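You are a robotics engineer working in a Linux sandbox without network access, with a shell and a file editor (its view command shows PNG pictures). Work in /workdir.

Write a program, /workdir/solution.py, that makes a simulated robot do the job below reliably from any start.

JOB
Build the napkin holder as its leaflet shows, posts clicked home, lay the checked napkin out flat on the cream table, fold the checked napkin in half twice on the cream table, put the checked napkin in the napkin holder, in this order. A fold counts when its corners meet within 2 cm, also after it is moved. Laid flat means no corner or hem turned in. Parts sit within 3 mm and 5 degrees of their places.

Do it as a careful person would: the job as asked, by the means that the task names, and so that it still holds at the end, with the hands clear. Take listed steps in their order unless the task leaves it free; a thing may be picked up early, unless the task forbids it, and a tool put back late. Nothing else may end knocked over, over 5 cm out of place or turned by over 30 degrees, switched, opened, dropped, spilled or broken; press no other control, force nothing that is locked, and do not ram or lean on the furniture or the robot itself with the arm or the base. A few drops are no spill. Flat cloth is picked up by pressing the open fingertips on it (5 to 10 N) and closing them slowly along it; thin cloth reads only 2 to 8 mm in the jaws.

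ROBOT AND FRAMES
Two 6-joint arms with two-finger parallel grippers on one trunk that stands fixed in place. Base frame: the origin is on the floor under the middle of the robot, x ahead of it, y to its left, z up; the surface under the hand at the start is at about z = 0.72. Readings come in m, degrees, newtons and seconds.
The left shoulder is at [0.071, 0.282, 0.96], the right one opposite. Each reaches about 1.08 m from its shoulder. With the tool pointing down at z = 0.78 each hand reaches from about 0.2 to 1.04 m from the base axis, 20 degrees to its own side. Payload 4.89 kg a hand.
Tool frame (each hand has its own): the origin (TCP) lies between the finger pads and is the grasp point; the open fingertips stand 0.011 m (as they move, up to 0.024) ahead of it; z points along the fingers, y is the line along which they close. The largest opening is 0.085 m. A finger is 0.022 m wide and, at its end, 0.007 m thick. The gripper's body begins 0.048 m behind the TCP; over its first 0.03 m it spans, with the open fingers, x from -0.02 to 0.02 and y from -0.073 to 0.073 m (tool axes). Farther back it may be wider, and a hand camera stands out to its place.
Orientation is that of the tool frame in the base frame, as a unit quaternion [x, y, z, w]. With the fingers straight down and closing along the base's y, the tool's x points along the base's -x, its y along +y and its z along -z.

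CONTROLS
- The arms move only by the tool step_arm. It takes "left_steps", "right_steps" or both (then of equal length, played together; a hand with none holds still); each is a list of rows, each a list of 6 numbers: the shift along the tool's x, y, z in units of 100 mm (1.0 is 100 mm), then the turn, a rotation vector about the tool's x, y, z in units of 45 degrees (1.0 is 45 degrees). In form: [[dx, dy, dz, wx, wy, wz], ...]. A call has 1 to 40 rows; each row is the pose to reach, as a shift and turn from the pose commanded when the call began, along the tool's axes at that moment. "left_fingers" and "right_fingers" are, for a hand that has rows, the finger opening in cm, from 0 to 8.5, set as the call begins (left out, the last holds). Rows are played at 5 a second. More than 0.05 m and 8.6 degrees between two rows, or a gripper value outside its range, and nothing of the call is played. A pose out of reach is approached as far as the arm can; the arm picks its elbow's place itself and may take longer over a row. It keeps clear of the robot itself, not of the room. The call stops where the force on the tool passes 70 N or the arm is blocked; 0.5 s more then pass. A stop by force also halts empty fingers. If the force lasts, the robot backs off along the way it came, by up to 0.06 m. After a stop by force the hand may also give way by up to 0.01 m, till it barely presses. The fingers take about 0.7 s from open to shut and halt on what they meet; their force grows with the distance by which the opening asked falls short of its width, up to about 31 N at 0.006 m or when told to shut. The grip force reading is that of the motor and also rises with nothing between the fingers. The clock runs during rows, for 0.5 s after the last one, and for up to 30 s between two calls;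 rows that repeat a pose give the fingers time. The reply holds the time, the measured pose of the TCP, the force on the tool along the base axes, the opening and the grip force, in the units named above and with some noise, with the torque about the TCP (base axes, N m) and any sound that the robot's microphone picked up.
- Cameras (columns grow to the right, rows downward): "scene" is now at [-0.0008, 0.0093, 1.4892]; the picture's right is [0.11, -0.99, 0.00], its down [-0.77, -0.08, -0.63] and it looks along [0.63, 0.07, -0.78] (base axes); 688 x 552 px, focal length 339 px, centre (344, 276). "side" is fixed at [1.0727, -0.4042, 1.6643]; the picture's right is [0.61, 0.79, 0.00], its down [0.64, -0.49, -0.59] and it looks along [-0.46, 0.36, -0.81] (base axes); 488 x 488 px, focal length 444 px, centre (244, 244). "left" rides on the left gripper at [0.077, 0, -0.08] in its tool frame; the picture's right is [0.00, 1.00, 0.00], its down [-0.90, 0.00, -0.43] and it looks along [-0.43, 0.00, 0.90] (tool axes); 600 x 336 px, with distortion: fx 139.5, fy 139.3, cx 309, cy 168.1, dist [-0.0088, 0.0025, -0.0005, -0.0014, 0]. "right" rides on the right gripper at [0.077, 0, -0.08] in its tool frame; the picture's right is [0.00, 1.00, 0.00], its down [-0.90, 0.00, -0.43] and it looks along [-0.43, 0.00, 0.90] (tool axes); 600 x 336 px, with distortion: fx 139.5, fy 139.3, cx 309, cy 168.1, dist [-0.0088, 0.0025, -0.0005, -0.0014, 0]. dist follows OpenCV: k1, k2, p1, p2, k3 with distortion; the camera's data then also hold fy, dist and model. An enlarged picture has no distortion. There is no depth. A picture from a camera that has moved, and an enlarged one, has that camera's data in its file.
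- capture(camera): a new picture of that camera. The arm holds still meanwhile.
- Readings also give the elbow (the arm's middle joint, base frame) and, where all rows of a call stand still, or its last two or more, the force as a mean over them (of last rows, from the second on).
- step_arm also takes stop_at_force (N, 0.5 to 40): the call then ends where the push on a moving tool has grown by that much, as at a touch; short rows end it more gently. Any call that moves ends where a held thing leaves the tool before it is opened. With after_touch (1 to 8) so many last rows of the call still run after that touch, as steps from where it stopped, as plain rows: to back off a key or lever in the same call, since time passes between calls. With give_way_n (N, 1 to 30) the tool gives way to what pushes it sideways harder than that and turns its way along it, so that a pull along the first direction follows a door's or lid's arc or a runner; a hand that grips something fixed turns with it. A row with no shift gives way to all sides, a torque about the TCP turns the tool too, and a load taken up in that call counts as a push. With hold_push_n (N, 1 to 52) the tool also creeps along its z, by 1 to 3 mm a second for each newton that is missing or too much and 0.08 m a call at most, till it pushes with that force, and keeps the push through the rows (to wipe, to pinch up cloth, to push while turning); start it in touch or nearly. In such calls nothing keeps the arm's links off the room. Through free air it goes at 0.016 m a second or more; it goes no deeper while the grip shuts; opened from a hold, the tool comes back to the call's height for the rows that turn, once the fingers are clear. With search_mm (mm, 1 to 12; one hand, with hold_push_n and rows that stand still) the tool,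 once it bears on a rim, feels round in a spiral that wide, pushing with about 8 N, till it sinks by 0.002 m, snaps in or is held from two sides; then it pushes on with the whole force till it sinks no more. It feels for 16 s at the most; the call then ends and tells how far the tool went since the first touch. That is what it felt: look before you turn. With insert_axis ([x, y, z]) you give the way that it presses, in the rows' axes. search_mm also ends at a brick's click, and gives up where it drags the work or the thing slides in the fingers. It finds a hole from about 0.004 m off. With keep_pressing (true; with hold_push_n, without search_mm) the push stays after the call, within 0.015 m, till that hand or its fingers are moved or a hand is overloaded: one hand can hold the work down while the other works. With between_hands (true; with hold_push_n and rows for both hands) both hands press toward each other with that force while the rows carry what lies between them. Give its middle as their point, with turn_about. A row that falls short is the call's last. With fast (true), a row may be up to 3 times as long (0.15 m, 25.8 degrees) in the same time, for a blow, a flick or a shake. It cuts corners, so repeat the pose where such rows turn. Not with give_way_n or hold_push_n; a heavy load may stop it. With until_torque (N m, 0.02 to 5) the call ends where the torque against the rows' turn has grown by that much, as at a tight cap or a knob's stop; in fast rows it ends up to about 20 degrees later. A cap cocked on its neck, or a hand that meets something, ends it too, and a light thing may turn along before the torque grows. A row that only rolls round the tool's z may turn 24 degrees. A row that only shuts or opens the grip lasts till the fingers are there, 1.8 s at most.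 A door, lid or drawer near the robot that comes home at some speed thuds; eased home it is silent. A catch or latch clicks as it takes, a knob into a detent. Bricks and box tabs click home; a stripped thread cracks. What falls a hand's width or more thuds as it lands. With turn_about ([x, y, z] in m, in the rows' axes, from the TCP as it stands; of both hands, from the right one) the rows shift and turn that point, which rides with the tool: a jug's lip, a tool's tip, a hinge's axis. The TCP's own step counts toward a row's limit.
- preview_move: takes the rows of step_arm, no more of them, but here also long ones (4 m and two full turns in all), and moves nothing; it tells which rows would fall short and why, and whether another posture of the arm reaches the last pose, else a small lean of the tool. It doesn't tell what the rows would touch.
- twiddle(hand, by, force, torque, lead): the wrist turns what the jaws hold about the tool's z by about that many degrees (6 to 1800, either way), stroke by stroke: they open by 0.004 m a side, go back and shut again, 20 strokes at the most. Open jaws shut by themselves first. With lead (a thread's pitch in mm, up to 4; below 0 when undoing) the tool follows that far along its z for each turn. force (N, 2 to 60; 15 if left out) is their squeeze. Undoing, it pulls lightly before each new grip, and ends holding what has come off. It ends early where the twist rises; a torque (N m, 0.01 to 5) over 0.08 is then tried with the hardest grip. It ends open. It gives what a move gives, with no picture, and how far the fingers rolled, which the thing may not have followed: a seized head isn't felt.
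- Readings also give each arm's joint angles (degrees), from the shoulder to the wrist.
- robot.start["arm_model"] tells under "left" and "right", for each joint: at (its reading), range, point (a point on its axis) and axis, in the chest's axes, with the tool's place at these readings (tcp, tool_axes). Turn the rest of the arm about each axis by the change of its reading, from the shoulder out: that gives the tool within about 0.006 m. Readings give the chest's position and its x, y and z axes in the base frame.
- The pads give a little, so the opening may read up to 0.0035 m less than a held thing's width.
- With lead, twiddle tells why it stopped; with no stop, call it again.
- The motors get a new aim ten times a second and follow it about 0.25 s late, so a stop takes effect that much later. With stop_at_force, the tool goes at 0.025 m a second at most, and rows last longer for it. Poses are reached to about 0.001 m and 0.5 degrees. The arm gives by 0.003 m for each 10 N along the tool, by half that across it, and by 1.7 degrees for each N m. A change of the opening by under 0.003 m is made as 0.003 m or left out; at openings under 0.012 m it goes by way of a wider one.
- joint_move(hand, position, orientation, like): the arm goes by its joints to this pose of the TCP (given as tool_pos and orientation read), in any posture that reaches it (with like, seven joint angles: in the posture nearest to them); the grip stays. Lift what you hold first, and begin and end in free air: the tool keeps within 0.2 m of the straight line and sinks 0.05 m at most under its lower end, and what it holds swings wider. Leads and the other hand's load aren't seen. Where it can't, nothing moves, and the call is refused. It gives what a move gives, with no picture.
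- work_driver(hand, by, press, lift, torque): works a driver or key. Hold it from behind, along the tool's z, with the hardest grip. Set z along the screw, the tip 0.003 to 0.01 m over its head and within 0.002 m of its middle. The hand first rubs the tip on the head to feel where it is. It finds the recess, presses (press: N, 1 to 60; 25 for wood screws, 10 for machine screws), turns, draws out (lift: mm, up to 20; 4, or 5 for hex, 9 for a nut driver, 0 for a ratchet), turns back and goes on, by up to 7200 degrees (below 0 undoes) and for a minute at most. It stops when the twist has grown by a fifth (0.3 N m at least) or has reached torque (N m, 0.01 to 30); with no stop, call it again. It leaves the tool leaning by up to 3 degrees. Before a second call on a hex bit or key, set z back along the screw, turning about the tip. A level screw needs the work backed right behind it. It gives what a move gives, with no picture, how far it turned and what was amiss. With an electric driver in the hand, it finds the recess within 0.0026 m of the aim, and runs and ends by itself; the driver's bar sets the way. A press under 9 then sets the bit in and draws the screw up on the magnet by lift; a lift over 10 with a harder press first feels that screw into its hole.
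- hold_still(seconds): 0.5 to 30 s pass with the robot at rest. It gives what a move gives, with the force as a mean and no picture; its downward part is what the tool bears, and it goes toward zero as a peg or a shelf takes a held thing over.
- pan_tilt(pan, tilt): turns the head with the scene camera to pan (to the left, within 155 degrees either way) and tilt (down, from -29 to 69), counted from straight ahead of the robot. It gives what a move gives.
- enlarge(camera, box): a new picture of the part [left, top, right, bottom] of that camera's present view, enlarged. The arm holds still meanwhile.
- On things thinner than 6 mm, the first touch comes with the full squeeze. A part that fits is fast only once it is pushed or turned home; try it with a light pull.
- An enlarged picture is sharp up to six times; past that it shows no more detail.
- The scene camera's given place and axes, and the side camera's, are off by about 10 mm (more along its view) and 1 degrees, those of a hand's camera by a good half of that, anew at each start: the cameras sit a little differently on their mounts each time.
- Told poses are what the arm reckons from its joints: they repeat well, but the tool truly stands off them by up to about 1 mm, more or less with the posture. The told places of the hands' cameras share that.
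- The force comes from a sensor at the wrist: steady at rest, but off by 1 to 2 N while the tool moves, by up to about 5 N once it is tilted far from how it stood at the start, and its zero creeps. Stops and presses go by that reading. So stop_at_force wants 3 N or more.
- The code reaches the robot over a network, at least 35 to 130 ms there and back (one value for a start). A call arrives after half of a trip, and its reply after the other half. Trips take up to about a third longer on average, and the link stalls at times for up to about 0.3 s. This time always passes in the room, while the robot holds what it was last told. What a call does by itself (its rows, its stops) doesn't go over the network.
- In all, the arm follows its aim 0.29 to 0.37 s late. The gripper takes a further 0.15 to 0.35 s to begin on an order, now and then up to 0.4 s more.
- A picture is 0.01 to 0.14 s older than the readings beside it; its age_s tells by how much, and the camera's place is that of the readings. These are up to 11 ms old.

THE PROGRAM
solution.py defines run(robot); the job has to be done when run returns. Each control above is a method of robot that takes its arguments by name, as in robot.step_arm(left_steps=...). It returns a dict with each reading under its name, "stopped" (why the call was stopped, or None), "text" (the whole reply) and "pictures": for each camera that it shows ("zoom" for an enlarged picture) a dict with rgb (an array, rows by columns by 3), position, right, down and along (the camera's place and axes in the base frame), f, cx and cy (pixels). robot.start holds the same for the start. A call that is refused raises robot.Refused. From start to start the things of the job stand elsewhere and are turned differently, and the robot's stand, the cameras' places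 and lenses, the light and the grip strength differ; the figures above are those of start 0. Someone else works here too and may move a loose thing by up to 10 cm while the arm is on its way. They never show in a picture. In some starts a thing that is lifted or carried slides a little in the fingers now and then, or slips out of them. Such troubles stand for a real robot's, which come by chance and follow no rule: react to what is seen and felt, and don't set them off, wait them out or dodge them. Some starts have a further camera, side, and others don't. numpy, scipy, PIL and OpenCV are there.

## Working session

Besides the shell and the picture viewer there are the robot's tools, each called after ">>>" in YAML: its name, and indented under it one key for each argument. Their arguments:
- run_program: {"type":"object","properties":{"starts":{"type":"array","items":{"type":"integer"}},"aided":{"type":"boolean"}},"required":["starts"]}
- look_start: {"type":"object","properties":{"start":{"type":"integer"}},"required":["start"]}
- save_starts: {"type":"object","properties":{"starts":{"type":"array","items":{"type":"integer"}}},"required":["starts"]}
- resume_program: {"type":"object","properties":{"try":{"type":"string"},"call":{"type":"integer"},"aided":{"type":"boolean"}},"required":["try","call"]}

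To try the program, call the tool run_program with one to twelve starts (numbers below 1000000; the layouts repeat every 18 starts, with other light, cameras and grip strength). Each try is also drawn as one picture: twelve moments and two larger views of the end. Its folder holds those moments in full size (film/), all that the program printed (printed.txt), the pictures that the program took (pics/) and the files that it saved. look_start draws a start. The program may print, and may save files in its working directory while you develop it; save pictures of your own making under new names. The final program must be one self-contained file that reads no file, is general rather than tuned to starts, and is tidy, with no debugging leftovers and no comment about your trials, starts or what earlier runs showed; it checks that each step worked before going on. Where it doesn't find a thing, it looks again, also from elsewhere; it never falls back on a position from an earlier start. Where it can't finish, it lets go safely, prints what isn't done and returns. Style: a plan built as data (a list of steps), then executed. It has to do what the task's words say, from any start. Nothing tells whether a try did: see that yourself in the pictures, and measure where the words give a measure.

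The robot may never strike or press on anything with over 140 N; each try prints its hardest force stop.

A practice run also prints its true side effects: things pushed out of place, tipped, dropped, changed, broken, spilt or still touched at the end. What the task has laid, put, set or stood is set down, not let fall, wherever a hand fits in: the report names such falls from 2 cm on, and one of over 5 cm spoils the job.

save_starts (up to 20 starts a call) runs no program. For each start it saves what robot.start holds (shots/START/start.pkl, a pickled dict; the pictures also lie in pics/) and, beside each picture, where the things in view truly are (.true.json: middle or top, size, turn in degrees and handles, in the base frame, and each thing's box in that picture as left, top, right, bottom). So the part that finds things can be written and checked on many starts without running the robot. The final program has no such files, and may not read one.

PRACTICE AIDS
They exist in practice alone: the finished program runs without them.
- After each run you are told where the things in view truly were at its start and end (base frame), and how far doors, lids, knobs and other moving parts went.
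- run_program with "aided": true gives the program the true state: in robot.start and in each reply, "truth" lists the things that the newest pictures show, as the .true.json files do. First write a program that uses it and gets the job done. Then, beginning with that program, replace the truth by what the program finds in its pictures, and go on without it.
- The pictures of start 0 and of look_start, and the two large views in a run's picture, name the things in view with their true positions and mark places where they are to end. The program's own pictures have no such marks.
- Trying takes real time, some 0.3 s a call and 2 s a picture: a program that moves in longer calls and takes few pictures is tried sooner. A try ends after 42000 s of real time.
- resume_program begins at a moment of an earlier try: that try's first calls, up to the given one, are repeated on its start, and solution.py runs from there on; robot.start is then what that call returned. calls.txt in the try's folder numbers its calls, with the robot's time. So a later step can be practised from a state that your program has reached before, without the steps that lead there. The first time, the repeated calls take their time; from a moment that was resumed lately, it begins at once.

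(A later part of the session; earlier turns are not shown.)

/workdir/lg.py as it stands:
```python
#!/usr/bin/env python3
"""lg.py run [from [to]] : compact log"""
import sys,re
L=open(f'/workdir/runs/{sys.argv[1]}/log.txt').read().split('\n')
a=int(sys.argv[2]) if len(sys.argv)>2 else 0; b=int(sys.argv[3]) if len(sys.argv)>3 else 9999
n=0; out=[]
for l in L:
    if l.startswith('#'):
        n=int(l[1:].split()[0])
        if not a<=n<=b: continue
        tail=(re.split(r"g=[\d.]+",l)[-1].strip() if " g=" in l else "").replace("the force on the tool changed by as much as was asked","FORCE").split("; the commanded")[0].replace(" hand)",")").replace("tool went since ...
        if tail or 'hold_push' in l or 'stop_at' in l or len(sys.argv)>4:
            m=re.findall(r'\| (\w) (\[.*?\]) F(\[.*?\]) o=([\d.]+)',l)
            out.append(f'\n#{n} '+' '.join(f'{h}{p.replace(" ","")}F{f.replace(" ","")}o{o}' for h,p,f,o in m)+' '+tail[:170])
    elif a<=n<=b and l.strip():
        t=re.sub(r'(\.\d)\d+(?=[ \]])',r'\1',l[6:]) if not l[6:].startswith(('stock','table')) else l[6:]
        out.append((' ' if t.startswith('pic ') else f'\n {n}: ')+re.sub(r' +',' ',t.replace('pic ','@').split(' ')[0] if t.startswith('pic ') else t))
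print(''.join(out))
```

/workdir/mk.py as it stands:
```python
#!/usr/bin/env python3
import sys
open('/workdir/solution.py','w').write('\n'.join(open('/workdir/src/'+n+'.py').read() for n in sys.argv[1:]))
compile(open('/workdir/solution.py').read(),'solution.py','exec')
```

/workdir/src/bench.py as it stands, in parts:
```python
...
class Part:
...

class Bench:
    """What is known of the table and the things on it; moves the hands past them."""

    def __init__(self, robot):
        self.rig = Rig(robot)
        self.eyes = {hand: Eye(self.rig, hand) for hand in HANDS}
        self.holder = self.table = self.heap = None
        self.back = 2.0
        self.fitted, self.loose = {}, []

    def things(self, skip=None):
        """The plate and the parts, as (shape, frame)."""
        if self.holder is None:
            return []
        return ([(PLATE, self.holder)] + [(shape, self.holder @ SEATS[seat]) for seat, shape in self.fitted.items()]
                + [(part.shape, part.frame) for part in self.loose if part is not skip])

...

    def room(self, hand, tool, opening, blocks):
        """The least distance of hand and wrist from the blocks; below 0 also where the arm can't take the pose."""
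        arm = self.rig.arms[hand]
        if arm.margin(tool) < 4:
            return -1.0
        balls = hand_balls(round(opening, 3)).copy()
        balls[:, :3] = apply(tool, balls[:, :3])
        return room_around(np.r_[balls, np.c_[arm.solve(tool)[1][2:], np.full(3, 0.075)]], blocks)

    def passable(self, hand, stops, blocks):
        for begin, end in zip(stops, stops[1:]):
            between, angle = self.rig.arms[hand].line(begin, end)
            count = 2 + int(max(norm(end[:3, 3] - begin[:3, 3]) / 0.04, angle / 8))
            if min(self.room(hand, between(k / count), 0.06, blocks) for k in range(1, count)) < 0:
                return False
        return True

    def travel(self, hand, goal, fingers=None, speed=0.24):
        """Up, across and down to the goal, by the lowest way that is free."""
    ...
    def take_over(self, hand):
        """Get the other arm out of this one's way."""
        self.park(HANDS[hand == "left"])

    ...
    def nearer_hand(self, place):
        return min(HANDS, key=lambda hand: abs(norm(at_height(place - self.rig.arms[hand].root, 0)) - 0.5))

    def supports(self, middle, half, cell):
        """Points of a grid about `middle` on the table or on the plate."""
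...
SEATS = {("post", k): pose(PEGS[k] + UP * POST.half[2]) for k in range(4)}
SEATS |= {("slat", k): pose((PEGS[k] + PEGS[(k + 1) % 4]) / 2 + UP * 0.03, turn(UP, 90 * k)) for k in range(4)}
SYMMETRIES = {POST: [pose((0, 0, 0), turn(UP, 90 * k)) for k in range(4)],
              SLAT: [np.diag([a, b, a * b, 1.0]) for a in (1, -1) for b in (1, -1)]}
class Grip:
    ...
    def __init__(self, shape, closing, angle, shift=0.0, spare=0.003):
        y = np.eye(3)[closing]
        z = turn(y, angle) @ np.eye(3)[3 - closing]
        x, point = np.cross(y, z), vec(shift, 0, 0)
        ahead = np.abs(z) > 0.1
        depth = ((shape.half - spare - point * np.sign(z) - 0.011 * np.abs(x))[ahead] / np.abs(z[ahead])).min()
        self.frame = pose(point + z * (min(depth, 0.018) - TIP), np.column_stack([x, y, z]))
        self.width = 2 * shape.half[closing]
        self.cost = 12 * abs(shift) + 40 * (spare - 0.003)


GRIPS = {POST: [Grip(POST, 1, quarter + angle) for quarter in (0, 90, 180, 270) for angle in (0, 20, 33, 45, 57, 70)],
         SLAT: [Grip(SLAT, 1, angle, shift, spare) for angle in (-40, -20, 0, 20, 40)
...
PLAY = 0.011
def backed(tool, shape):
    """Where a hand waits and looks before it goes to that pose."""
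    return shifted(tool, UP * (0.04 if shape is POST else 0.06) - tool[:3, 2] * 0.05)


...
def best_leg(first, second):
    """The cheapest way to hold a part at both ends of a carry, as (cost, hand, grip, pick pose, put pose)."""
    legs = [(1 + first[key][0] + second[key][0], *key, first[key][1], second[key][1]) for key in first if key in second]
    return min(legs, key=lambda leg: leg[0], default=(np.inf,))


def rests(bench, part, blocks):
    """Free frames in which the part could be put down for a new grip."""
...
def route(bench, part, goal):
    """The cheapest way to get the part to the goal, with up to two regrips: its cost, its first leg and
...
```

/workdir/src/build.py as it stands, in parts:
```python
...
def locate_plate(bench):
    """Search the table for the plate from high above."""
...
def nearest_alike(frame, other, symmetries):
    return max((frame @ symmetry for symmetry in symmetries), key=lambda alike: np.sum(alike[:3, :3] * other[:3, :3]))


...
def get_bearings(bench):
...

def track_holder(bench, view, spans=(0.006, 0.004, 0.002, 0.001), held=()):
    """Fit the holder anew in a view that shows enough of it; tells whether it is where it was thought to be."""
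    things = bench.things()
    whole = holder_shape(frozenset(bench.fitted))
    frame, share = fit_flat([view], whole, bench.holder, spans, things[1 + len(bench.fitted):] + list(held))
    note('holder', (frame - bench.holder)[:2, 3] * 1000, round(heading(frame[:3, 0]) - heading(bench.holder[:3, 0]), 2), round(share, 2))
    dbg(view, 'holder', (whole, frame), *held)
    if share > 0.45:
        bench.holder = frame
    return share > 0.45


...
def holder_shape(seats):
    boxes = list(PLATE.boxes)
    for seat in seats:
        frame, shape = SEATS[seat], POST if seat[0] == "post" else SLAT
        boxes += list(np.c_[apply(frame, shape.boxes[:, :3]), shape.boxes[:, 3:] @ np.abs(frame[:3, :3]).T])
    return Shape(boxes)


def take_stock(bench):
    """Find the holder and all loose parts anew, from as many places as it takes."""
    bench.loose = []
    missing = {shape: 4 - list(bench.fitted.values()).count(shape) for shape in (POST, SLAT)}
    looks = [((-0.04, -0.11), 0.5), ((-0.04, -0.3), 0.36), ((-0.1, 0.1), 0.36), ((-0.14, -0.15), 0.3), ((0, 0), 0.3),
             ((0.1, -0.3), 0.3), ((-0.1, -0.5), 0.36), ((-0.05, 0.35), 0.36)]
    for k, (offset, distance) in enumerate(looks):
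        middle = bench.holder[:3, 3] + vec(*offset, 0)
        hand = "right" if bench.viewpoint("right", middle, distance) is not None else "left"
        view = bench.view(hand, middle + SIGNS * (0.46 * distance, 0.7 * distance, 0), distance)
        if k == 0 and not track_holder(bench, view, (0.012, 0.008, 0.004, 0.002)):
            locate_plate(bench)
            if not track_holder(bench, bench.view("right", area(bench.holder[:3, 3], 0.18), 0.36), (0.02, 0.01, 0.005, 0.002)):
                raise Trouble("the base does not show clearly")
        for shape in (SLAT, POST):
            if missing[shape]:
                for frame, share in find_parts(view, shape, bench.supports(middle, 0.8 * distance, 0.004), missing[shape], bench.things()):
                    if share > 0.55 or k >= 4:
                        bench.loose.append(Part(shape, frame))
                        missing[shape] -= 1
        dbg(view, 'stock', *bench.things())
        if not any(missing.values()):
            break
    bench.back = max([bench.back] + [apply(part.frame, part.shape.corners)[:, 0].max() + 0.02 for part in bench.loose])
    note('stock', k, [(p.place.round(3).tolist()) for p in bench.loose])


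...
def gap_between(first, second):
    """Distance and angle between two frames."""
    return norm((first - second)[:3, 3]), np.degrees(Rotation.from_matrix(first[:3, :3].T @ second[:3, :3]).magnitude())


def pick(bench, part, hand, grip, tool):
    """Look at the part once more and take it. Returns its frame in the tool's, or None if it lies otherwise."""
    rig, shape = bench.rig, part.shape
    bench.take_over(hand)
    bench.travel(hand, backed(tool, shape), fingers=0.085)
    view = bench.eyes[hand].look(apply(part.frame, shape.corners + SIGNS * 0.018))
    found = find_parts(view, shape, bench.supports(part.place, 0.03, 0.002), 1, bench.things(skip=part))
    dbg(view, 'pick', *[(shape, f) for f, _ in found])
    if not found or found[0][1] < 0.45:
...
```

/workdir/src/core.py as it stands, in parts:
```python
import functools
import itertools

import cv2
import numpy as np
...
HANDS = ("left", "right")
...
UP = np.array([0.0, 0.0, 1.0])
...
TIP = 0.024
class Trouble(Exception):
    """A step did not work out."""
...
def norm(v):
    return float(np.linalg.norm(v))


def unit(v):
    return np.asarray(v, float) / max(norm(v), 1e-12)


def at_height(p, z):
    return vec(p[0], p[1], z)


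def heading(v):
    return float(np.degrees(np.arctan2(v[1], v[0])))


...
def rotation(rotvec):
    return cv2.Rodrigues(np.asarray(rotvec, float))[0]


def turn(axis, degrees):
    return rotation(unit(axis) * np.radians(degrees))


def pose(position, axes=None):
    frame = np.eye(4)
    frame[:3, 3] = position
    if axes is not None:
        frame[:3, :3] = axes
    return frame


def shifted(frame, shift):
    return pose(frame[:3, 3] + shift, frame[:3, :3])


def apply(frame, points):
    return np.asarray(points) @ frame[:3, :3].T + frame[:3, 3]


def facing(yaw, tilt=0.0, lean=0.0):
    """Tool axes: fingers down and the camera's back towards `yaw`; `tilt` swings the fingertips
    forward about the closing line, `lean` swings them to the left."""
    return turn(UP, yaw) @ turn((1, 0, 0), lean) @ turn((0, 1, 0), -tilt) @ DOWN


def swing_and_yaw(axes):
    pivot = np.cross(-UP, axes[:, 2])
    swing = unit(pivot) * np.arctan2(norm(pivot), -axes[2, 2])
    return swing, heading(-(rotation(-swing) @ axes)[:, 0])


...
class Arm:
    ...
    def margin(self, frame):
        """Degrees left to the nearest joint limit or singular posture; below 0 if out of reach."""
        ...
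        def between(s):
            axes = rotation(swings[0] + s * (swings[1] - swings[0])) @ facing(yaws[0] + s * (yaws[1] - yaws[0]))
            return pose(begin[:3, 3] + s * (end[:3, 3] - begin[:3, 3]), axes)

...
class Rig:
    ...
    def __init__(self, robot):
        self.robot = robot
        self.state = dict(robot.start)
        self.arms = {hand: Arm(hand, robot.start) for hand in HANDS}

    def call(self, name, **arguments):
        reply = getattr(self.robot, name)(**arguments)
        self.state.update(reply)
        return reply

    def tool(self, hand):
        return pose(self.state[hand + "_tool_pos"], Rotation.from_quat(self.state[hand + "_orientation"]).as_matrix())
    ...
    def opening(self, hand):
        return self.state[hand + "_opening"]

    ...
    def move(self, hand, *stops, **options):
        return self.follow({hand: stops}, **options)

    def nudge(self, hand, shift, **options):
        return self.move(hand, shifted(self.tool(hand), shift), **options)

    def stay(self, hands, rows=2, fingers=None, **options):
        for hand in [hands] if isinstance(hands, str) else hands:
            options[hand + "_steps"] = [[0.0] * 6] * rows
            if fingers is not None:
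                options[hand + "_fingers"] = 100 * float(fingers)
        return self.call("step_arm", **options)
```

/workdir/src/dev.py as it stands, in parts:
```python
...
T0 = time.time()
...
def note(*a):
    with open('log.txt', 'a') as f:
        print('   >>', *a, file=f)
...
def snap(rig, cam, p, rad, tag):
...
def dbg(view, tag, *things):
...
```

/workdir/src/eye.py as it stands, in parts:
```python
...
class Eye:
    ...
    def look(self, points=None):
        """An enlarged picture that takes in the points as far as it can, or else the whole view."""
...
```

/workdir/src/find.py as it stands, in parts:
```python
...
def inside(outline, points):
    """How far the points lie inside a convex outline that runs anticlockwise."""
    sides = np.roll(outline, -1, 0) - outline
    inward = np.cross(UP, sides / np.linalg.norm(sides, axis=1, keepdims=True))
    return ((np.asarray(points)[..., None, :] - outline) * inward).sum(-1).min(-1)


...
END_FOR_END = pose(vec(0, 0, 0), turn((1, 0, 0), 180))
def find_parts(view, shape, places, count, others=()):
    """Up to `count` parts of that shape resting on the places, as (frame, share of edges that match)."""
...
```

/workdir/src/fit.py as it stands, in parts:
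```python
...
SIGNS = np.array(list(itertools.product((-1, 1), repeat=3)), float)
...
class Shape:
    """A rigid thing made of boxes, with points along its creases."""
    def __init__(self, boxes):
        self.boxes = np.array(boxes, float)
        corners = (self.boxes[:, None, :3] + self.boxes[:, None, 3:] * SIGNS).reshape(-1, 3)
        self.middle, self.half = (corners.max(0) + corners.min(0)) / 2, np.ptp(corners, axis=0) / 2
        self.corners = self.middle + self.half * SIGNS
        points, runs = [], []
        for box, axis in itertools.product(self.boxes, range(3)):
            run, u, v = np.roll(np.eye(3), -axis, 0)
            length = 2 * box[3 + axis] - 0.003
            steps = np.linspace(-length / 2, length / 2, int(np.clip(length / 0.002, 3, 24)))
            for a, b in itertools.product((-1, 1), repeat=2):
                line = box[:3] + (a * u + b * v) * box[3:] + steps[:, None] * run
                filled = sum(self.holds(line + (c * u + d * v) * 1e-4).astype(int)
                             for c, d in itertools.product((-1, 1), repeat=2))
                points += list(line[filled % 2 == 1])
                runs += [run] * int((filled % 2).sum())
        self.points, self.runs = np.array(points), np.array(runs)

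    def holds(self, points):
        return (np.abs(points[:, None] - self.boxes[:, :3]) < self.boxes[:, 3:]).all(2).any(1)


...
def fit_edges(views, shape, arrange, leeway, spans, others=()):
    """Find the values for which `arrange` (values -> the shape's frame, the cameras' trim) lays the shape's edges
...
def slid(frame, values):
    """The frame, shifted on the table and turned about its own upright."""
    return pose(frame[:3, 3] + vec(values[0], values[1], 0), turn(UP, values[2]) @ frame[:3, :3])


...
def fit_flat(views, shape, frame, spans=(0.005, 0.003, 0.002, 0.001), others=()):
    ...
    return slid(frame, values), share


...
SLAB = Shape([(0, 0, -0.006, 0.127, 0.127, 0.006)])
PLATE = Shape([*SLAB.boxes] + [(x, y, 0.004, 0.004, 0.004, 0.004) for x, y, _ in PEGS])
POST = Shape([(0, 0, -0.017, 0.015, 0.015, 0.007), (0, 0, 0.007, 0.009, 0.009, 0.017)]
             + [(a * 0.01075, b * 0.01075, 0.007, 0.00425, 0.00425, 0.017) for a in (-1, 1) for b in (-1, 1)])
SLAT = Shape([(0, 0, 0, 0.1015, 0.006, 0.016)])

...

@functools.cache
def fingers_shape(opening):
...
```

View /workdir/tmp/a.png

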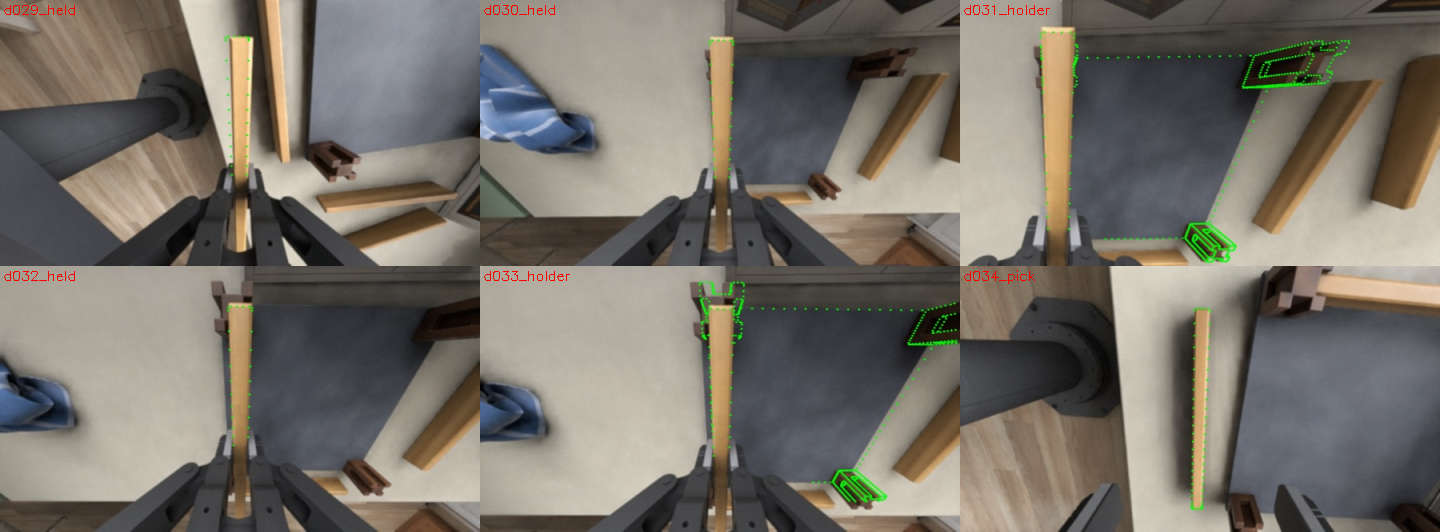

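```bash
cd /workdir
python3 - <<'E'
s=open('src/fit.py').read()
i=s.index('POST = Shape('); j=s.index('SLAT = Shape(')
s=s[:i]+'''POST = Shape([(0, 0, -0.018, 0.015, 0.015, 0.006), (0, 0, 0.006, 0.008, 0.008, 0.018)]
             + [(a * 0.01075, b * 0.01075, 0.006, 0.00425, 0.00425, 0.018) for a in (-1, 1) for b in (-1, 1)])
'''+s[j:]
s=s.replace("int(np.clip(length / 0.002, 3, 24))","int(np.clip(length / 0.003, 3, 60))")
open('src/fit.py','w').write(s)
s=open('src/bench.py').read()
s=s.replace("+ UP * 0.03, turn(UP, 90 * k))","+ UP * 0.028, turn(UP, 90 * k))")
s=s.replace('''class Bench:''','''class Load:
    """A part in a hand: `frame` is its frame in the tool's, `origin` where it was taken from."""

    def __init__(self, part, hand, grip, frame):
        self.shape, self.origin, self.hand, self.grip, self.frame = part.shape, part.frame, hand, grip, frame

    def tool(self, frame):
        """The tool pose that puts the part in that frame."""
        return frame @ np.linalg.inv(self.frame)


class Bench:''')
s=s.replace("self.holder = self.table = self.heap = None","self.holder = self.table = self.heap = self.load = None")
s=s.replace("self.fitted, self.loose = {}, []","self.fitted, self.loose, self.clicked = {}, [], set()")
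s=s.replace('''        balls[:, :3] = apply(tool, balls[:, :3])
''','''        if loaded and self.load is not None and self.load.hand == hand:
            balls = np.r_[balls, np.c_[apply(self.load.frame, self.load.shape.corners), np.full(8, 0.005)]]
        balls[:, :3] = apply(tool, balls[:, :3])
''').replace("def room(self, hand, tool, opening, blocks):","def room(self, hand, tool, opening, blocks, loaded=False):").replace("between(k / count), 0.06, blocks)","between(k / count), 0.06, blocks, True)")
s=s.replace('''        self.cost = 12 * abs(shift) + 40 * (spare - 0.003)
''','''        self.cost = 12 * abs(shift) + 40 * (spare - 0.003)
        ends = apply(np.linalg.inv(self.frame), shape.corners) - (0.077, 0, -0.08)
        self.cost += 0.6 * (np.degrees(np.arctan2(ends[:, 0], ends[:, 2])).max() > 21)
''')
open('src/bench.py','w').write(s)
s=open('src/core.py').read()
s=s.replace('''        self.state.update(reply)
        return reply
''','''        self.state.update(reply)
        self.snaps += bool(re.search(r"heard:.*(snap|click)", reply["text"]))
        return reply
''').replace('''        self.state = dict(robot.start)
''','''        self.state, self.snaps = dict(robot.start), 0
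''').replace('import itertools\n','import itertools\nimport re\n')
open('src/core.py','w').write(s)
s=open('src/build.py').read()
i=s.index('def track_holder'); j=s.index('@functools.cache')
s=s[:i]+'''def track_holder(bench, views, spans=(0.006, 0.004, 0.002, 0.001), held=()):
    """Fit the holder anew in views that show enough of it; tells whether it is about where it was thought to be."""
    whole, others = holder_shape(frozenset(bench.fitted)), [(part.shape, part.frame) for part in bench.loose] + list(held)
    values, share = fit_edges(views, whole, lambda v: (shifted(slid(bench.holder, v), UP * v[3]), None),
                              (0.005, 0.005, 1.5, 0.0005), spans, others)
    note('holder', values * (1000, 1000, 1, 1000), round(share, 2))
    dbg(views[-1], 'holder', (whole, shifted(slid(bench.holder, values), UP * values[3])), *held)
    if share > 0.45:
        bench.holder = slid(bench.holder, values)
    return share > 0.45


def holder_box(bench):
    return apply(bench.holder, SLAB.corners + SIGNS * (0.02, 0.02, 0.025) + UP * 0.025)


def check_holder(bench, hand=None):
    """Look at the holder from above, and search for it if it has been moved."""
    for _ in range(2):
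        view = bench.view(hand or bench.nearer_hand(bench.holder[:3, 3]), holder_box(bench), 0.36)
        if track_holder(bench, [view], (0.02, 0.012, 0.006, 0.003, 0.002, 0.001)):
            return view
        locate_plate(bench)
    raise Trouble("the holder does not show clearly")


'''+s[j:]
i=s.index('        if k == 0 and not track_holder'); j=s.index('        for shape in (SLAT, POST):')
s=s[:i]+s[j:]
s=s.replace('''    bench.loose = []
    missing''','''    bench.loose = []
    check_holder(bench, "right")
    missing''')
i=s.index('def pick(')
s=s[:i]+'''def sight_part(bench, view, part):
    """The part's frame in a close view, if it is about where it was."""
    shape, others = part.shape, bench.things(skip=part)
    found = find_parts(view, shape, bench.supports(part.place, 0.03, 0.002), 1, others)
    found += [fit_flat([view], shape, guess, others=others) for guess in (part.frame, part.frame @ END_FOR_END)]
    frame, share = max(found, key=lambda fit: fit[1])
    note('sight', [round(f[1], 2) for f in found])
    dbg(view, 'pick', (shape, frame))
    if share < 0.55:
        raise Trouble("the part is no longer where it was")
    return frame


def close_on(bench, hand, grip, tool):
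    """Lower the open fingers to that pose and shut them."""
    rig = bench.rig
    rig.move(hand, shifted(tool, UP * 0.04), fingers=grip.width + PLAY, rest=3)
    if rig.move(hand, tool, speed=0.06, stop_at_force=8)["stopped"]:
        rig.nudge(hand, UP * 0.06)
        raise Trouble("the fingers met something on their way to the part")
    rig.stay(hand, fingers=0)
    if not gripping(rig, hand, grip):
        let_go(bench, hand, grip)
        raise Trouble("the fingers did not shut on the part")


def gripping(rig, hand, grip):
    return grip.width - 0.005 < rig.opening(hand) < grip.width + 0.003


def let_go(bench, hand, grip):
    bench.rig.stay(hand, 3, fingers=grip.width + PLAY)
    bench.load = None
    bench.rig.nudge(hand, UP * 0.06, speed=0.12)


def pick(bench, part, hand, grip, tool):
    """Look at the part once more and take it, unless it lies so differently that the grip has to be chosen anew."""
    bench.take_over(hand)
    bench.travel(hand, backed(tool, part.shape), fingers=0.085)
    view = bench.eyes[hand].look(apply(part.frame, part.shape.corners + SIGNS * 0.018))
    expected = tool @ np.linalg.inv(grip.frame)
    part.frame = nearest_alike(sight_part(bench, view, part), expected, SYMMETRIES[part.shape])
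    distance, angle = gap_between(part.frame, expected)
    note('pick', hand, round(distance * 1000, 1), round(angle, 1))
    if distance > 0.008 or angle > 8:
        return False
    close_on(bench, hand, grip, part.frame @ grip.frame)
    place = apply(np.linalg.inv(bench.rig.tool(hand)), part.place)
    bench.load = Load(part, hand, grip, pose(place * (1, 0, 1), grip.frame[:3, :3].T))
    bench.loose.remove(part)
    bench.rig.nudge(hand, UP * 0.06, speed=0.12)
    check_load(bench)
    return True


def check_load(bench):
    """Make sure that the part is still in the fingers, and measure how it sits there."""
    load, tool = bench.load, bench.rig.tool(bench.load.hand)
    if not gripping(bench.rig, load.hand, load.grip):
        raise Trouble("the part has slipped in or out of the fingers")
    view = bench.eyes[load.hand].look(apply(tool @ load.frame, load.shape.corners + SIGNS * 0.012))

    def fit(x, z, angle):
        def placed(values):
            return (pose(load.frame[:3, 3] + (x, 0, z) + values[:3], rotation(np.radians(values[3:] + (0, angle, 0))))
                    @ pose((0, 0, 0), load.frame[:3, :3]))
        values, share = fit_edges([view], load.shape, lambda v: (tool @ placed(v), None),
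                                  (0.003, 0.001, 0.003, 0.3, 2, 0.3), (0.003, 0.002, 0.001, 0.0006))
        return share, placed(values)

    share, frame = fit(0, 0, 0)
    if share < 0.65:
        shifts = itertools.product((-0.006, 0, 0.006), (-0.003, 0.003, 0.009), (-16, -8, 0, 8, 16))
        share, frame = max([(share + 0.1, frame)] + [fit(*shift) for shift in shifts], key=lambda option: option[0])
    note('held', (frame - load.frame)[:3, 3] * 1000, np.degrees(Rotation.from_matrix(frame[:3, :3] @ load.frame[:3, :3].T).as_rotvec()), round(share, 2))
    dbg(view, 'held', (load.shape, tool @ frame))
    if share > 0.45:
        load.frame = frame
    return tool @ load.frame


def set_down(bench, frame):
    rig, load = bench.rig, bench.load
    bench.travel(load.hand, shifted(load.tool(frame), UP * 0.03), speed=0.2)
    check_load(bench)
    rig.move(load.hand, shifted(load.tool(frame), UP * 0.01), speed=0.1)
    rig.move(load.hand, shifted(load.tool(frame), -UP * 0.012), speed=0.02, stop_at_force=4)
    let_go(bench, load.hand, load.grip)
    bench.loose.append(Part(load.shape, frame))


def insert(bench, seat, frame):
    """Lower the held part into its seat; it is let go only once it has sunk in."""
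    rig, load, hand = bench.rig, bench.load, bench.load.hand
    relative, entry = np.linalg.inv(bench.holder) @ frame, 0.009 if load.shape is POST else 0.036
    around = apply(SEATS[seat], load.shape.corners + SIGNS * 0.03 - UP * 0.02)

    def above(height):
        return shifted(load.tool(bench.holder @ relative), UP * height)

    for _ in range(3):
        bench.travel(hand, above(entry + 0.07), speed=0.2)
        held = [(load.shape, check_load(bench))]
        views = [bench.eyes[hand].look(holder_box(bench))]
        if not track_holder(bench, views, held=held):
            raise Trouble("the holder is no longer where it was")
        rig.move(hand, above(entry + 0.008), speed=0.1, rest=1)
        held.append((load.shape, check_load(bench)))
        track_holder(bench, views + [bench.eyes[hand].look(apply(bench.holder, around))], (0.002, 0.001, 0.001), held)
        rig.move(hand, above(entry + 0.004), speed=0.05)
        note('before', (rig.tool(hand) - above(0))[:3, 3] * 1000, np.degrees(Rotation.from_matrix(rig.tool(hand)[:3, :3] @ above(0)[:3, :3].T).as_rotvec()))
        snaps = rig.snaps
        rig.move(hand, above(-0.003), speed=0.02, stop_at_force=5)
        note('touch', (rig.tool(hand) - above(0))[:3, 3] * 1000)
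        if rig.place(hand)[2] > above(0.003)[2, 3]:
            rig.stay(hand, 5, hold_push_n=12, search_mm=4, insert_axis=(-rig.tool(hand)[2, :3]).tolist())
            note('search', (rig.tool(hand) - above(0))[:3, 3] * 1000)
        rig.nudge(hand, -UP * 0.01, speed=0.015, stop_at_force=10)
        note('push', (rig.tool(hand) - above(0))[:3, 3] * 1000)
        misses = apply(check_load(bench), load.shape.corners) - apply(bench.holder @ relative, load.shape.corners)
        note('misses', np.abs(misses).max(0) * 1000)
        if rig.snaps > snaps:
            bench.clicked.add(seat)
        if seat in bench.clicked or np.abs(misses[:, 2]).max() < (0.0035 if load.shape is POST else 0.008):
            bench.fitted[seat] = load.shape
            return let_go(bench, hand, load.grip)
        rig.nudge(hand, UP * (entry + 0.01), speed=0.06)
    raise Trouble("the part does not go in")


def press_home(bench, seat):
    """Press on the part with shut fingertips; their height tells whether it is home."""
    rig, shape = bench.rig, bench.fitted[seat]
    frame = bench.holder @ SEATS[seat]
    top, blocks = frame[:3, 3] + UP * shape.half[2], bench.blocks()
    for tilt, hand in itertools.product((0, 15, 30, 45), sorted(HANDS, key=lambda h: norm(rig.place(h) - top))):
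        axes = facing(heading(top - rig.arms[hand].root), tilt)
        tool = pose(top + UP * 0.011 * np.sin(np.radians(tilt)) - axes[:, 2] * TIP, axes)
        if bench.room(hand, shifted(tool, UP * 0.02), 0, blocks) > 0 and rig.arms[hand].margin(shifted(tool, UP * 0.06)) > 8:
            break
    bench.take_over(hand)
    bench.travel(hand, shifted(tool, UP * 0.035), fingers=0)
    snaps, heights = rig.snaps, []
    for force in (5, 12) if shape is SLAT or seat in bench.clicked else (5, 25, 25):
        rig.move(hand, shifted(tool, -UP * 0.004 * (1 + force / 3)), speed=0.02 if force == 5 else 0.01, stop_at_force=force)
        heights.append(rig.place(hand)[2] - tool[2, 3])
        if rig.snaps > snaps or heights[-1] < -0.005:
            break
    note('press', np.array(heights) * 1000)
    if rig.snaps > snaps:
        bench.clicked.add(seat)
    rig.nudge(hand, UP * 0.06, speed=0.12)
    if heights[-1] < -0.005:
        del bench.fitted[seat]
        raise Trouble("the part is not in its seat")
    if heights[-1] > (0.0007 if shape is POST and seat not in bench.clicked else 0.002):
        raise Trouble("the part does not go home")


def pull_holder(bench, seat, distance):
    """Slide the holder towards one of its sides, by the middle of that side's slat."""
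    check_holder(bench)
    frame = bench.holder @ SEATS[seat]
    shift = unit(at_height(frame[:3, 3] - bench.holder[:3, 3], 0)) * distance
    blocks = bench.blocks()[:3]
    cost, hand, grip, tool, _ = best_leg(*[{key: hold for key, hold in holds(bench, SLAT, place, blocks).items() if key[1].centred}
                                           for place in (frame, shifted(frame, shift))])
    if cost == np.inf:
        raise Trouble("no hand reaches the holder's side")
    bench.take_over(hand)
    bench.travel(hand, shifted(tool, UP * 0.06), fingers=grip.width + PLAY)
    close_on(bench, hand, grip, tool)
    start = bench.rig.place(hand)
    bench.rig.nudge(hand, shift, speed=0.06)
    bench.holder = shifted(bench.holder, at_height(bench.rig.place(hand) - start, 0))
    let_go(bench, hand, grip)
    check_holder(bench)
    press_home(bench, seat)


def fit_part(bench, seat):
    """Carry a part to the seat, with new grips on the way if need be, and press it home."""
    shape = POST if seat[0] == "post" else SLAT
    for _ in range(7):
        if seat in bench.fitted:
            return press_home(bench, seat)
        goal = bench.holder @ SEATS[seat]
        ease = min((cost for cost, _ in holds(bench, shape, goal, bench.blocks()).values()), default=np.inf)
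        leeway = inside(bench.table, apply(bench.holder, SLAB.corners)).min() - 0.02
        if ease > 1.2 and NEAR_SLAT in bench.fitted and leeway > 0.03:
            pull_holder(bench, NEAR_SLAT, min(leeway, 0.15))
            continue
        options = [(route(bench, part, goal), part) for part in bench.loose if part.shape is shape]
        if min((option[0][0] for option in options), default=np.inf) == np.inf:
            raise Trouble("no part is in sight that a hand could bring there")
        (cost, (_, hand, grip, here, there), last), part = min(
            options, key=lambda option: option[0][0] + 8 * option[1].place[0] * (shape is SLAT))
        note('leg', seat, round(cost, 1), last, hand, [(round(np.degrees(np.arccos(-T[2, 2]))), round(swing_and_yaw(T[:3, :3])[1])) for T in (here, there)])
        if pick(bench, part, hand, grip, here):
            frame = there @ np.linalg.inv(grip.frame)
            insert(bench, seat, frame) if last else set_down(bench, frame)
    raise Trouble("the part does not get there")


def put_back(bench):
    """Free the hand: a part that it still holds goes back to where it was taken."""
    load = bench.load
    if load is not None and bench.rig.opening(load.hand) > 0.005:
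        bench.travel(load.hand, shifted(load.tool(load.origin), UP * 0.04), speed=0.15)
        bench.rig.nudge(load.hand, -UP * 0.06, speed=0.02, stop_at_force=4)
        let_go(bench, load.hand, load.grip)
    bench.load = None


def sort_out_parts(bench):
    put_back(bench)
    take_stock(bench)
'''
open('src/build.py','w').write(s)
s=open('src/bench.py').read()
s=s.replace("        self.width = 2 * shape.half[closing]\n","        self.width, self.centred = 2 * shape.half[closing], shift == 0\n")
s=s.replace("default=(np.inf,))\n\n\ndef rests","default=(np.inf,) + (None,) * 4)\n\n\ndef rests")
s=s.replace("SYMMETRIES = {","LEFT_SLAT, NEAR_SLAT, RIGHT_SLAT, FAR_SLAT = ((\"slat\", k) for k in range(4))\nSYMMETRIES = {")
open('src/bench.py','w').write(s)
E
cat > src/m1.py <<'E'
def run(robot):
    bench = Bench(robot)
    get_bearings(bench)
    for seat in [('post', 0), ('post', 3), ('post', 1), ('post', 2), LEFT_SLAT, RIGHT_SLAT, NEAR_SLAT, FAR_SLAT]:
        for attempt in range(3):
            try:
                if attempt: sort_out_parts(bench)
                fit_part(bench, seat); break
            except Trouble as e:
                print(seat, e); note('TROUBLE', e)
        else:
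            return
    check_holder(bench)
    print('done', len(bench.clicked), round(time.time() - T0))
E
./mk.py core eye fit find bench build dev m1
```

```text
(no output)
```

>>> run_program:
  starts: [13,7,14,0]

```text
start 13: the program ran to its end; ended at 175 s after 86 calls; force stops 0; side effects: nh post0 is still touched; picture: runs/018_start13/film.png
truly, at the start (base frame, m): oak slat middle [0.737, 0.072, 0.736], turned -90.0 degrees; oak slat middle [0.691, 0.088, 0.736], turned -86.0 degrees; oak slat middle [0.927, -0.212, 0.736], turned -176.0 degrees; oak slat middle [0.916, -0.137, 0.736], turned 167.0 degrees; grooved post middle [0.754, -0.136, 0.744], turned -85.0 degrees; grooved post middle [0.742, -0.278, 0.735], turned -118.0 degrees; grooved post middle [0.748, -0.334, 0.735], turned 35.0 degrees; grooved post middle [0.674, -0.138, 0.735], turned 145.0 degrees; checked napkin middle [0.894, 0.387, 0.741], its own corners [[0.839, 0.386, 0.723], [0.945, 0.301, 0.722], [0.872, 0.421, 0.758], [0.827, 0.497, 0.721]], 17% lying open; cream table top [0.985, -0.27, 0.72], turned -90.0 degrees; napkin holder top [0.89, 0.045, 0.732], turned -90.0 degrees
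truly, at the end (base frame, m): oak slat middle [0.737, 0.072, 0.736], turned -90.0 degrees; oak slat middle [0.691, 0.088, 0.736], turned -86.0 degrees; oak slat middle [0.927, -0.212, 0.736], turned -176.0 degrees; oak slat middle [0.916, -0.137, 0.736], turned 167.0 degrees; grooved post middle [0.977, 0.159, 0.835], turned -90.0 degrees; grooved post middle [0.742, -0.278, 0.735], turned -118.0 degrees; grooved post middle [0.748, -0.334, 0.735], turned 35.0 degrees; grooved post middle [0.674, -0.138, 0.735], turned 145.0 degrees; checked napkin middle [0.894, 0.387, 0.741], its own corners [[0.839, 0.386, 0.723], [0.945, 0.301, 0.722], [0.872, 0.421, 0.758], [0.827, 0.497, 0.721]], 17% lying open; cream table top [0.985, -0.27, 0.72], turned -90.0 degrees; napkin holder top [0.89, 0.045, 0.732], turned -90.0 degrees; napkin holder middle [0.89, 0.045, 0.73], turned -90.0 degrees; napkin holder leaflet middle [1.192, -0.222, 0.853], turned -95.0 degrees
('post', 0) the holder is no longer where it was
('post', 0) the holder is no longer where it was
('post', 0) the holder is no longer where it was

start 7: the program ran to its end; ended at 252 s after 129 calls; force stops 0; side effects: none; picture: runs/018_start7/film.png
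truly, at the start (base frame, m): oak slat middle [0.28, -0.111, 0.736], turned -94.0 degrees; oak slat middle [0.234, -0.118, 0.736], turned 96.0 degrees; oak slat middle [0.431, -0.274, 0.736], turned -1.0 degrees; oak slat middle [0.463, -0.315, 0.736], turned 0.0 degrees; grooved post middle [0.349, -0.465, 0.735], turned 113.0 degrees; grooved post middle [0.281, -0.339, 0.735], turned -110.0 degrees; grooved post middle [0.453, -0.394, 0.735], turned -45.0 degrees; grooved post middle [0.252, -0.271, 0.735], turned 173.0 degrees; checked napkin middle [0.447, 0.315, 0.741], its own corners [[0.399, 0.328, 0.722], [0.473, 0.229, 0.721], [0.461, 0.373, 0.746], [0.404, 0.431, 0.722]], 21% lying open; cream table top [0.535, -0.42, 0.72], turned -90.0 degrees; napkin holder top [0.44, -0.105, 0.732], turned -90.0 degrees; napkin holder leaflet middle [0.684, -0.355, 0.853], turned -91.0 degrees; napkin holder middle [0.44, -0.105, 0.73], turned -90.0 degrees
truly, at the end (base frame, m): oak slat middle [0.28, -0.111, 0.736], turned -94.0 degrees; oak slat middle [0.234, -0.118, 0.736], turned 96.0 degrees; oak slat middle [0.431, -0.274, 0.736], turned -1.0 degrees; oak slat middle [0.463, -0.315, 0.736], turned 0.0 degrees; grooved post middle [0.55, -0.215, 0.756], turned 89.0 degrees; grooved post middle [0.33, 0.005, 0.756], turned 0.0 degrees; grooved post middle [0.55, 0.005, 0.756], turned -180.0 degrees; grooved post middle [0.252, -0.271, 0.735], turned 173.0 degrees; checked napkin middle [0.447, 0.315, 0.741], its own corners [[0.399, 0.328, 0.722], [0.473, 0.229, 0.721], [0.461, 0.373, 0.746], [0.404, 0.431, 0.722]], 21% lying open; cream table top [0.535, -0.42, 0.72], turned -90.0 degrees; napkin holder top [0.44, -0.105, 0.732], turned -90.0 degrees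; napkin holder middle [0.44, -0.105, 0.73], turned -90.0 degrees; child t-shirt middle [0.457, -0.85, 0.742], its own corners (two of the hem, then the upper outer ends) [[0.407, -0.873, 0.723], [0.461, -0.844, 0.722], [0.49, -0.912, 0.721], [0.413, -0.735, 0.722]], the middle of its top edge [0.502, -0.815, 0.722], 22% lying open; napkin holder leaflet middle [0.684, -0.355, 0.853], turned -91.0 degrees
('post', 2) the left hand did not get there: None
('post', 2) the left hand did not get there: None
('post', 2) the left hand did not get there: None

start 14: the program ran to its end; ended at 348 s after 222 calls; force stops 0; side effects: none; picture: runs/018_start14/film.png
truly, at the start (base frame, m): oak slat middle [0.44, -0.432, 0.736], turned -89.0 degrees; oak slat middle [0.396, -0.439, 0.736], turned -95.0 degrees; oak slat middle [0.568, -0.67, 0.736], turned -180.0 degrees; oak slat middle [0.652, -0.802, 0.736], turned -26.0 degrees; grooved post middle [0.495, -0.866, 0.735], turned -134.0 degrees; grooved post middle [0.382, -0.745, 0.735], turned 87.0 degrees; grooved post middle [0.414, -0.668, 0.735], turned -66.0 degrees; grooved post middle [0.49, -0.771, 0.735], turned 56.0 degrees; checked napkin middle [0.57, -0.096, 0.745], its own corners [[0.505, -0.086, 0.723], [0.595, -0.186, 0.726], [0.684, -0.106, 0.721], [0.544, 0.03, 0.722]], 24% lying open; cream table top [0.685, -0.77, 0.72], turned -90.0 degrees; napkin holder top [0.59, -0.455, 0.732], turned -90.0 degrees; shutter rail middle [0.625, 0.36, 0.816], turned -90.0 degrees
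truly, at the end (base frame, m): oak slat middle [0.59, -0.565, 0.76], turned 0.0 degrees; oak slat middle [0.59, -0.345, 0.76], turned 0.0 degrees; oak slat middle [0.479, -0.457, 0.772], turned -90.0 degrees; oak slat middle [0.652, -0.802, 0.736], turned -26.0 degrees; grooved post middle [0.7, -0.345, 0.756], turned 89.0 degrees; grooved post middle [0.48, -0.565, 0.756], turned 90.0 degrees; grooved post middle [0.48, -0.345, 0.756], turned 0.0 degrees; grooved post middle [0.7, -0.565, 0.756], turned 180.0 degrees; checked napkin middle [0.57, -0.096, 0.745], its own corners [[0.505, -0.086, 0.723], [0.595, -0.186, 0.726], [0.684, -0.106, 0.721], [0.544, 0.03, 0.722]], 24% lying open; cream table top [0.685, -0.77, 0.72], turned -90.0 degrees; napkin holder top [0.59, -0.455, 0.732], turned -90.0 degrees; napkin holder middle [0.59, -0.455, 0.73], turned -90.0 degrees; louvre middle [0.495, 1.008, 0.809], turned -90.0 degrees; napkin holder leaflet middle [0.897, -0.614, 0.853], turned -95.0 degrees; louvre middle [0.495, 1.06, 0.809], turned -90.0 degrees
('post', 1) the fingers did not shut on the part
('slat', 1) the part does not go home
('slat', 1) the part does not go home
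('slat', 1) the part does not go home

start 0: the program ran to its end; ended at 394 s after 234 calls; force stops 0; side effects: none; picture: runs/018_start0/film.png
truly, at the start (base frame, m): oak slat middle [0.523, 0.045, 0.736], turned -90.0 degrees; oak slat middle [0.489, 0.169, 0.736], turned 90.0 degrees; oak slat middle [0.637, -0.116, 0.736], turned 5.0 degrees; oak slat middle [0.701, -0.163, 0.736], turned 0.0 degrees; grooved post middle [0.59, -0.237, 0.735], turned -113.0 degrees; grooved post middle [0.461, -0.015, 0.735], turned 156.0 degrees; grooved post middle [0.803, -0.245, 0.735], turned -52.0 degrees; grooved post middle [0.522, -0.323, 0.735], turned 99.0 degrees; checked napkin middle [0.646, 0.419, 0.742], its own corners [[0.589, 0.449, 0.721], [0.632, 0.322, 0.725], [0.679, 0.314, 0.747], [0.668, 0.551, 0.721]], 24% lying open; cream table top [0.785, -0.27, 0.72], turned -90.0 degrees; napkin holder top [0.671, 0.046, 0.732], turned 89.0 degrees; napkin holder middle [0.671, 0.046, 0.73], turned 89.0 degrees
truly, at the end (base frame, m): oak slat middle [0.559, 0.048, 0.76], turned -93.0 degrees; oak slat middle [0.673, 0.154, 0.76], turned -3.0 degrees; oak slat middle [0.664, -0.066, 0.76], turned -2.0 degrees; oak slat middle [0.778, 0.04, 0.76], turned 88.0 degrees; grooved post middle [0.554, -0.062, 0.756], turned -2.0 degrees; grooved post middle [0.783, 0.149, 0.756], turned -92.0 degrees; grooved post middle [0.774, -0.07, 0.756], turned -92.0 degrees; grooved post middle [0.563, 0.158, 0.756], turned 178.0 degrees; checked napkin middle [0.646, 0.419, 0.742], its own corners [[0.589, 0.449, 0.721], [0.632, 0.322, 0.725], [0.679, 0.314, 0.747], [0.668, 0.551, 0.721]], 24% lying open; cream table top [0.785,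 -0.27, 0.72], turned -90.0 degrees; napkin holder top [0.669, 0.044, 0.732], turned 88.0 degrees; napkin holder middle [0.669, 0.044, 0.73], turned 88.0 degrees; napkin holder leaflet middle [0.974, -0.224, 0.853], turned -97.0 degrees
('post', 2) the fingers did not shut on the part
done 4 415
```

```bash
cd /workdir; ./lg.py 018_start13 28 45 | cut -c1-170; echo ---7; ./lg.py 018_start7 28 200 | grep -E "leg|TROUBLE|touch|search|misses|press" | cut -c1-150; grep -A1 -B1 TROUBLE runs/018_start7/log.txt | head -3 | cut -c1-500; echo ---14;  ./lg.py 018_start14 28 230 | grep -E "leg|TROUBLE|touch|search|misses|press|before" | cut -c1-150; echo ---0;  ./lg.py 018_start0 28 240 | grep -E "leg|TROUBLE|touch|search|misses|press|before" | cut -c1-150
```

```text
 @2 @3
 31: stock 1 [[0.692, 0.09, 0.736], [0.739, 0.075, 0.736], [0.919, -0.133, 0.736], [0.93, -0.21, 0.736], [0.677, -0.136, 0.735], [0.744, -0.276, 0.735], [0.756, -0.134, 0
 31: leg ('post', 0) 1.7 True left [(20, 6), (20, 0)]
 34: sight [0.86, 0.87, 0.6] @4
 34: pick left 2.9 1.1
#36 l[0.7482,-0.1373,0.7623]F[-0.3,-0.9,0.3]o0.0408 
 39: held [-0.6 -0.2 -0.4] [-0.0 -0.2 0.0] 0.7 @5
 41: held [ 0.2 -0.0 0.1] [-0.0 -0.0 0.0] 0.78 @6
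 42: holder [ 1.6 -1.2 -0.2 -0.0] 0.42 @7
 42: TROUBLE the holder is no longer where it was
#44 l[0.7478,-0.1376,0.7623]F[-0.5,-0.8,1.7]o0.03 stopped in row 12 (left): FORCE
---7
 29: leg ('post', 0) 1.6 True right [(45, 80), (45, 180)]
 44: touch [ 0.4 -0.0 0.6]
 46: misses [0.9 0.5 0.2]
 51: press [0. 0.]
 52: leg ('post', 3) 1.6 True right [(45, 57), (45, -90)]
 67: touch [ 0.1 -0.3 8.4]
 68: search [ 1.0 -0.7 0.6]
 70: misses [0.5 0.4 0.4]
 75: press [0.2 0.2]
 76: leg ('post', 1) 2.9 False right [(33, 11), (33, 90)]
 89: leg ('post', 1) 1.6 True right [(45, 90), (45, -1)]
 104: touch [-0.5 0.4 7.3]
 105: search [-1.0 0.9 -0.4]
 107: misses [1.7 0.8 0.2 ]
 112: press [0.1 0.1]
 113: leg ('post', 2) 3.2 False left [(0, -64), (0, 180)]
 115: TROUBLE the left hand did not get there: None
 120: leg ('post', 2) 3.2 False left [(0, -65), (0, 180)]
 122: TROUBLE the left hand did not get there: None
 127: leg ('post', 2) 3.2 False left [(0, -65), (0, 180)]
 129: TROUBLE the left hand did not get there: None
#115 t=201.0 real=211 step_arm {'left_steps': 22, 'left_fingers': 8.5} | l [0.2503, -0.252, 0.8407] F[-0.2, 0.5, 0.2] o=0.0851 g=0.2 left hand out of reach, approached as far as the arm can: row 22 (row 22: the arm would meet the other arm; short by 0.018 m and 1.0 degrees)
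   >> TROUBLE the left hand did not get there: None
#116 t=206.1 real=215 step_arm {'left_steps': 22} | l [0.3286, 0.7508, 1.0772] F[-0.1, 0.2, -0.2] o=0.0851 g=0.0 
---14
 29: leg ('post', 0) 1.6 True right [(45, -12), (45, 90)]
 43: before [ 0.1 -0.1 12.6] [-0.1 0.1 -0.1]
 44: touch [0.2 0.1 6.7]
 45: search [-0.5 0.1 -1.0]
 47: misses [0.3 0.6 0.3]
 52: press [0.3 0.3]
 53: leg ('post', 3) 1.6 True right [(45, -3), (45, 0)]
 67: before [ 0.2 -0.5 12.5] [ 0.1 -0.0 0.4 ]
 68: touch [ 0.8 -0.1 8.2]
 69: search [ 1.2 -0.3 0.1]
 71: misses [1.3 0.5 1.1]
 76: press [0.3 0.3]
 77: leg ('post', 1) 1.6 True right [(33, 55), (57, 0)]
 84: TROUBLE the fingers did not shut on the part
 88: leg ('post', 1) 1.6 True right [(33, 64), (57, 0)]
 102: before [-0.2 0.1 13.2] [-0.0 0.0 -0.0 ]
 103: touch [-0.4 0.2 7.6]
 104: search [-0.9 0.6 -0.0]
 106: misses [1.0 0.5 0.3]
 111: press [0. 0.]
 112: leg ('post', 2) 1.6 True right [(45, 29), (45, -91)]
 126: before [-0.1 -0.0 12.9] [-0.1 -0.0 0.4]
 127: touch [-0.0 -0.2 10.4]
 128: search [-1.5 2.3 1.9]
 130: misses [1.9 2.1 2.8]
 135: press [1.3 0.1]
 136: leg ('slat', 0) 1.5 True right [(0, -95), (0, 0)]
 150: before [ 0.6 -0.5 40.6] [0.2 0.3 0.0]
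 151: touch [ 0.2 0.3 -0.2]
 153: misses [0.5 0.7 1.6 ]
 158: press [0. 0.]
 159: leg ('slat', 2) 2.0 True right [(0, -90), (0, 0)]
 173: before [ 0.8 0.1 40.2] [-0.2 0.2 0.2]
 174: touch [-0.5 0.2 -0.0]
 176: misses [0.6 0.7 1.1]
 181: press [-0.1 -0.1]
 182: leg ('slat', 1) 1.2 True right [(0, 180), (0, -90)]
 196: before [-0.2 -0.9 39.8] [-0.2 0.0 0.3]
 197: touch [-0.1 0.2 7.2]
 198: search [-0.5 -1.1 1.4]
 200: misses [1.0 1.9 2.2]
 205: press [13. 13.]
 206: TROUBLE the part does not go home
 213: press [12.3 12.3]
 214: TROUBLE the part does not go home
 221: press [12.8 12.8]
 222: TROUBLE the part does not go home
---0
 29: leg ('post', 0) 1.6 True right [(45, -82), (45, -91)]
 43: before [ 0.3 -0.4 13.3] [-0.0 0.0 0.0]
 44: touch [ 0.8 -0.2 6.9]
 45: search [ 1.5 -0.0 -1.0]
 47: misses [1.6 0.2 1.3]
 53: press [0.4 0.4]
 54: leg ('post', 3) 1.6 True right [(45, 70), (45, -91)]
 69: before [-0.2 0.0 13.7] [ 0.0 0.3 -0.0]
 70: touch [0.0 0.0 4.2]
 71: search [-5.1 -4.1 -0.3]
 73: misses [4.7 4.3 1.1]
 78: press [0. 0.]
 79: leg ('post', 1) 1.6 True right [(45, 43), (45, -1)]
 93: before [ 0.4 -0.6 12.8] [ 0.0 -0.1 0.1]
 94: touch [0.2 0.3 9.2]
 95: search [-0.9 -0.3 1.0]
 97: misses [1.4 0.5 1.8 ]
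 102: press [0.1 0.1]
 103: leg ('post', 2) 1.6 True right [(45, 8), (45, -2)]
 110: TROUBLE the fingers did not shut on the part
 114: leg ('post', 2) 1.6 True right [(45, 19), (45, -3)]
 128: before [-0.5 -0.1 12.3] [-0.1 -0.3 0.0 ]
 129: touch [ 0.6 -0.0 9.0]
 130: search [-1.0 0.1 -0.3]
 132: misses [1.5 0.1 0.9]
 137: press [-0.2 -0.2]
 138: leg ('slat', 0) 1.2 True right [(0, -89), (0, 178)]
 152: before [-0.0 -0.1 40.2] [ 0.2 0.1 -0.0]
 153: touch [-0.1 -0.2 0.5]
 155: misses [0.4 0.5 1.9]
 160: press [-0.1 -0.1]
 161: leg ('slat', 2) 1.2 True right [(0, 4), (0, -3)]
 175: before [ 1.1 -0.0 40.0] [-0.0 0.0 -0.1]
 176: touch [-0.6 -0.1 -0.4]
 178: misses [0.8 0.4 2.0]
 183: press [0. 0.]
 184: leg ('slat', 1) 2.6 True right [(0, -90), (0, -93)]
 198: before [-0.0 0.0 40.2] [0.4 0.0 0.2 ]
 199: touch [ 0.5 0.2 -1.7]
 201: misses [0.5 0.5 6.2]
 206: press [0. 0.]
 207: leg ('slat', 3) 1.2 True right [(0, 0), (0, 87)]
 221: before [-0.0 0.0 40.1] [-0.1 0.2 -0.1]
 222: touch [ 0.4 -0.1 25.2]
 223: search [ 1.0 -1.5 4.5]
 225: misses [2.2 2.9 7.2]
 230: press [-0.1 -0.1]
```

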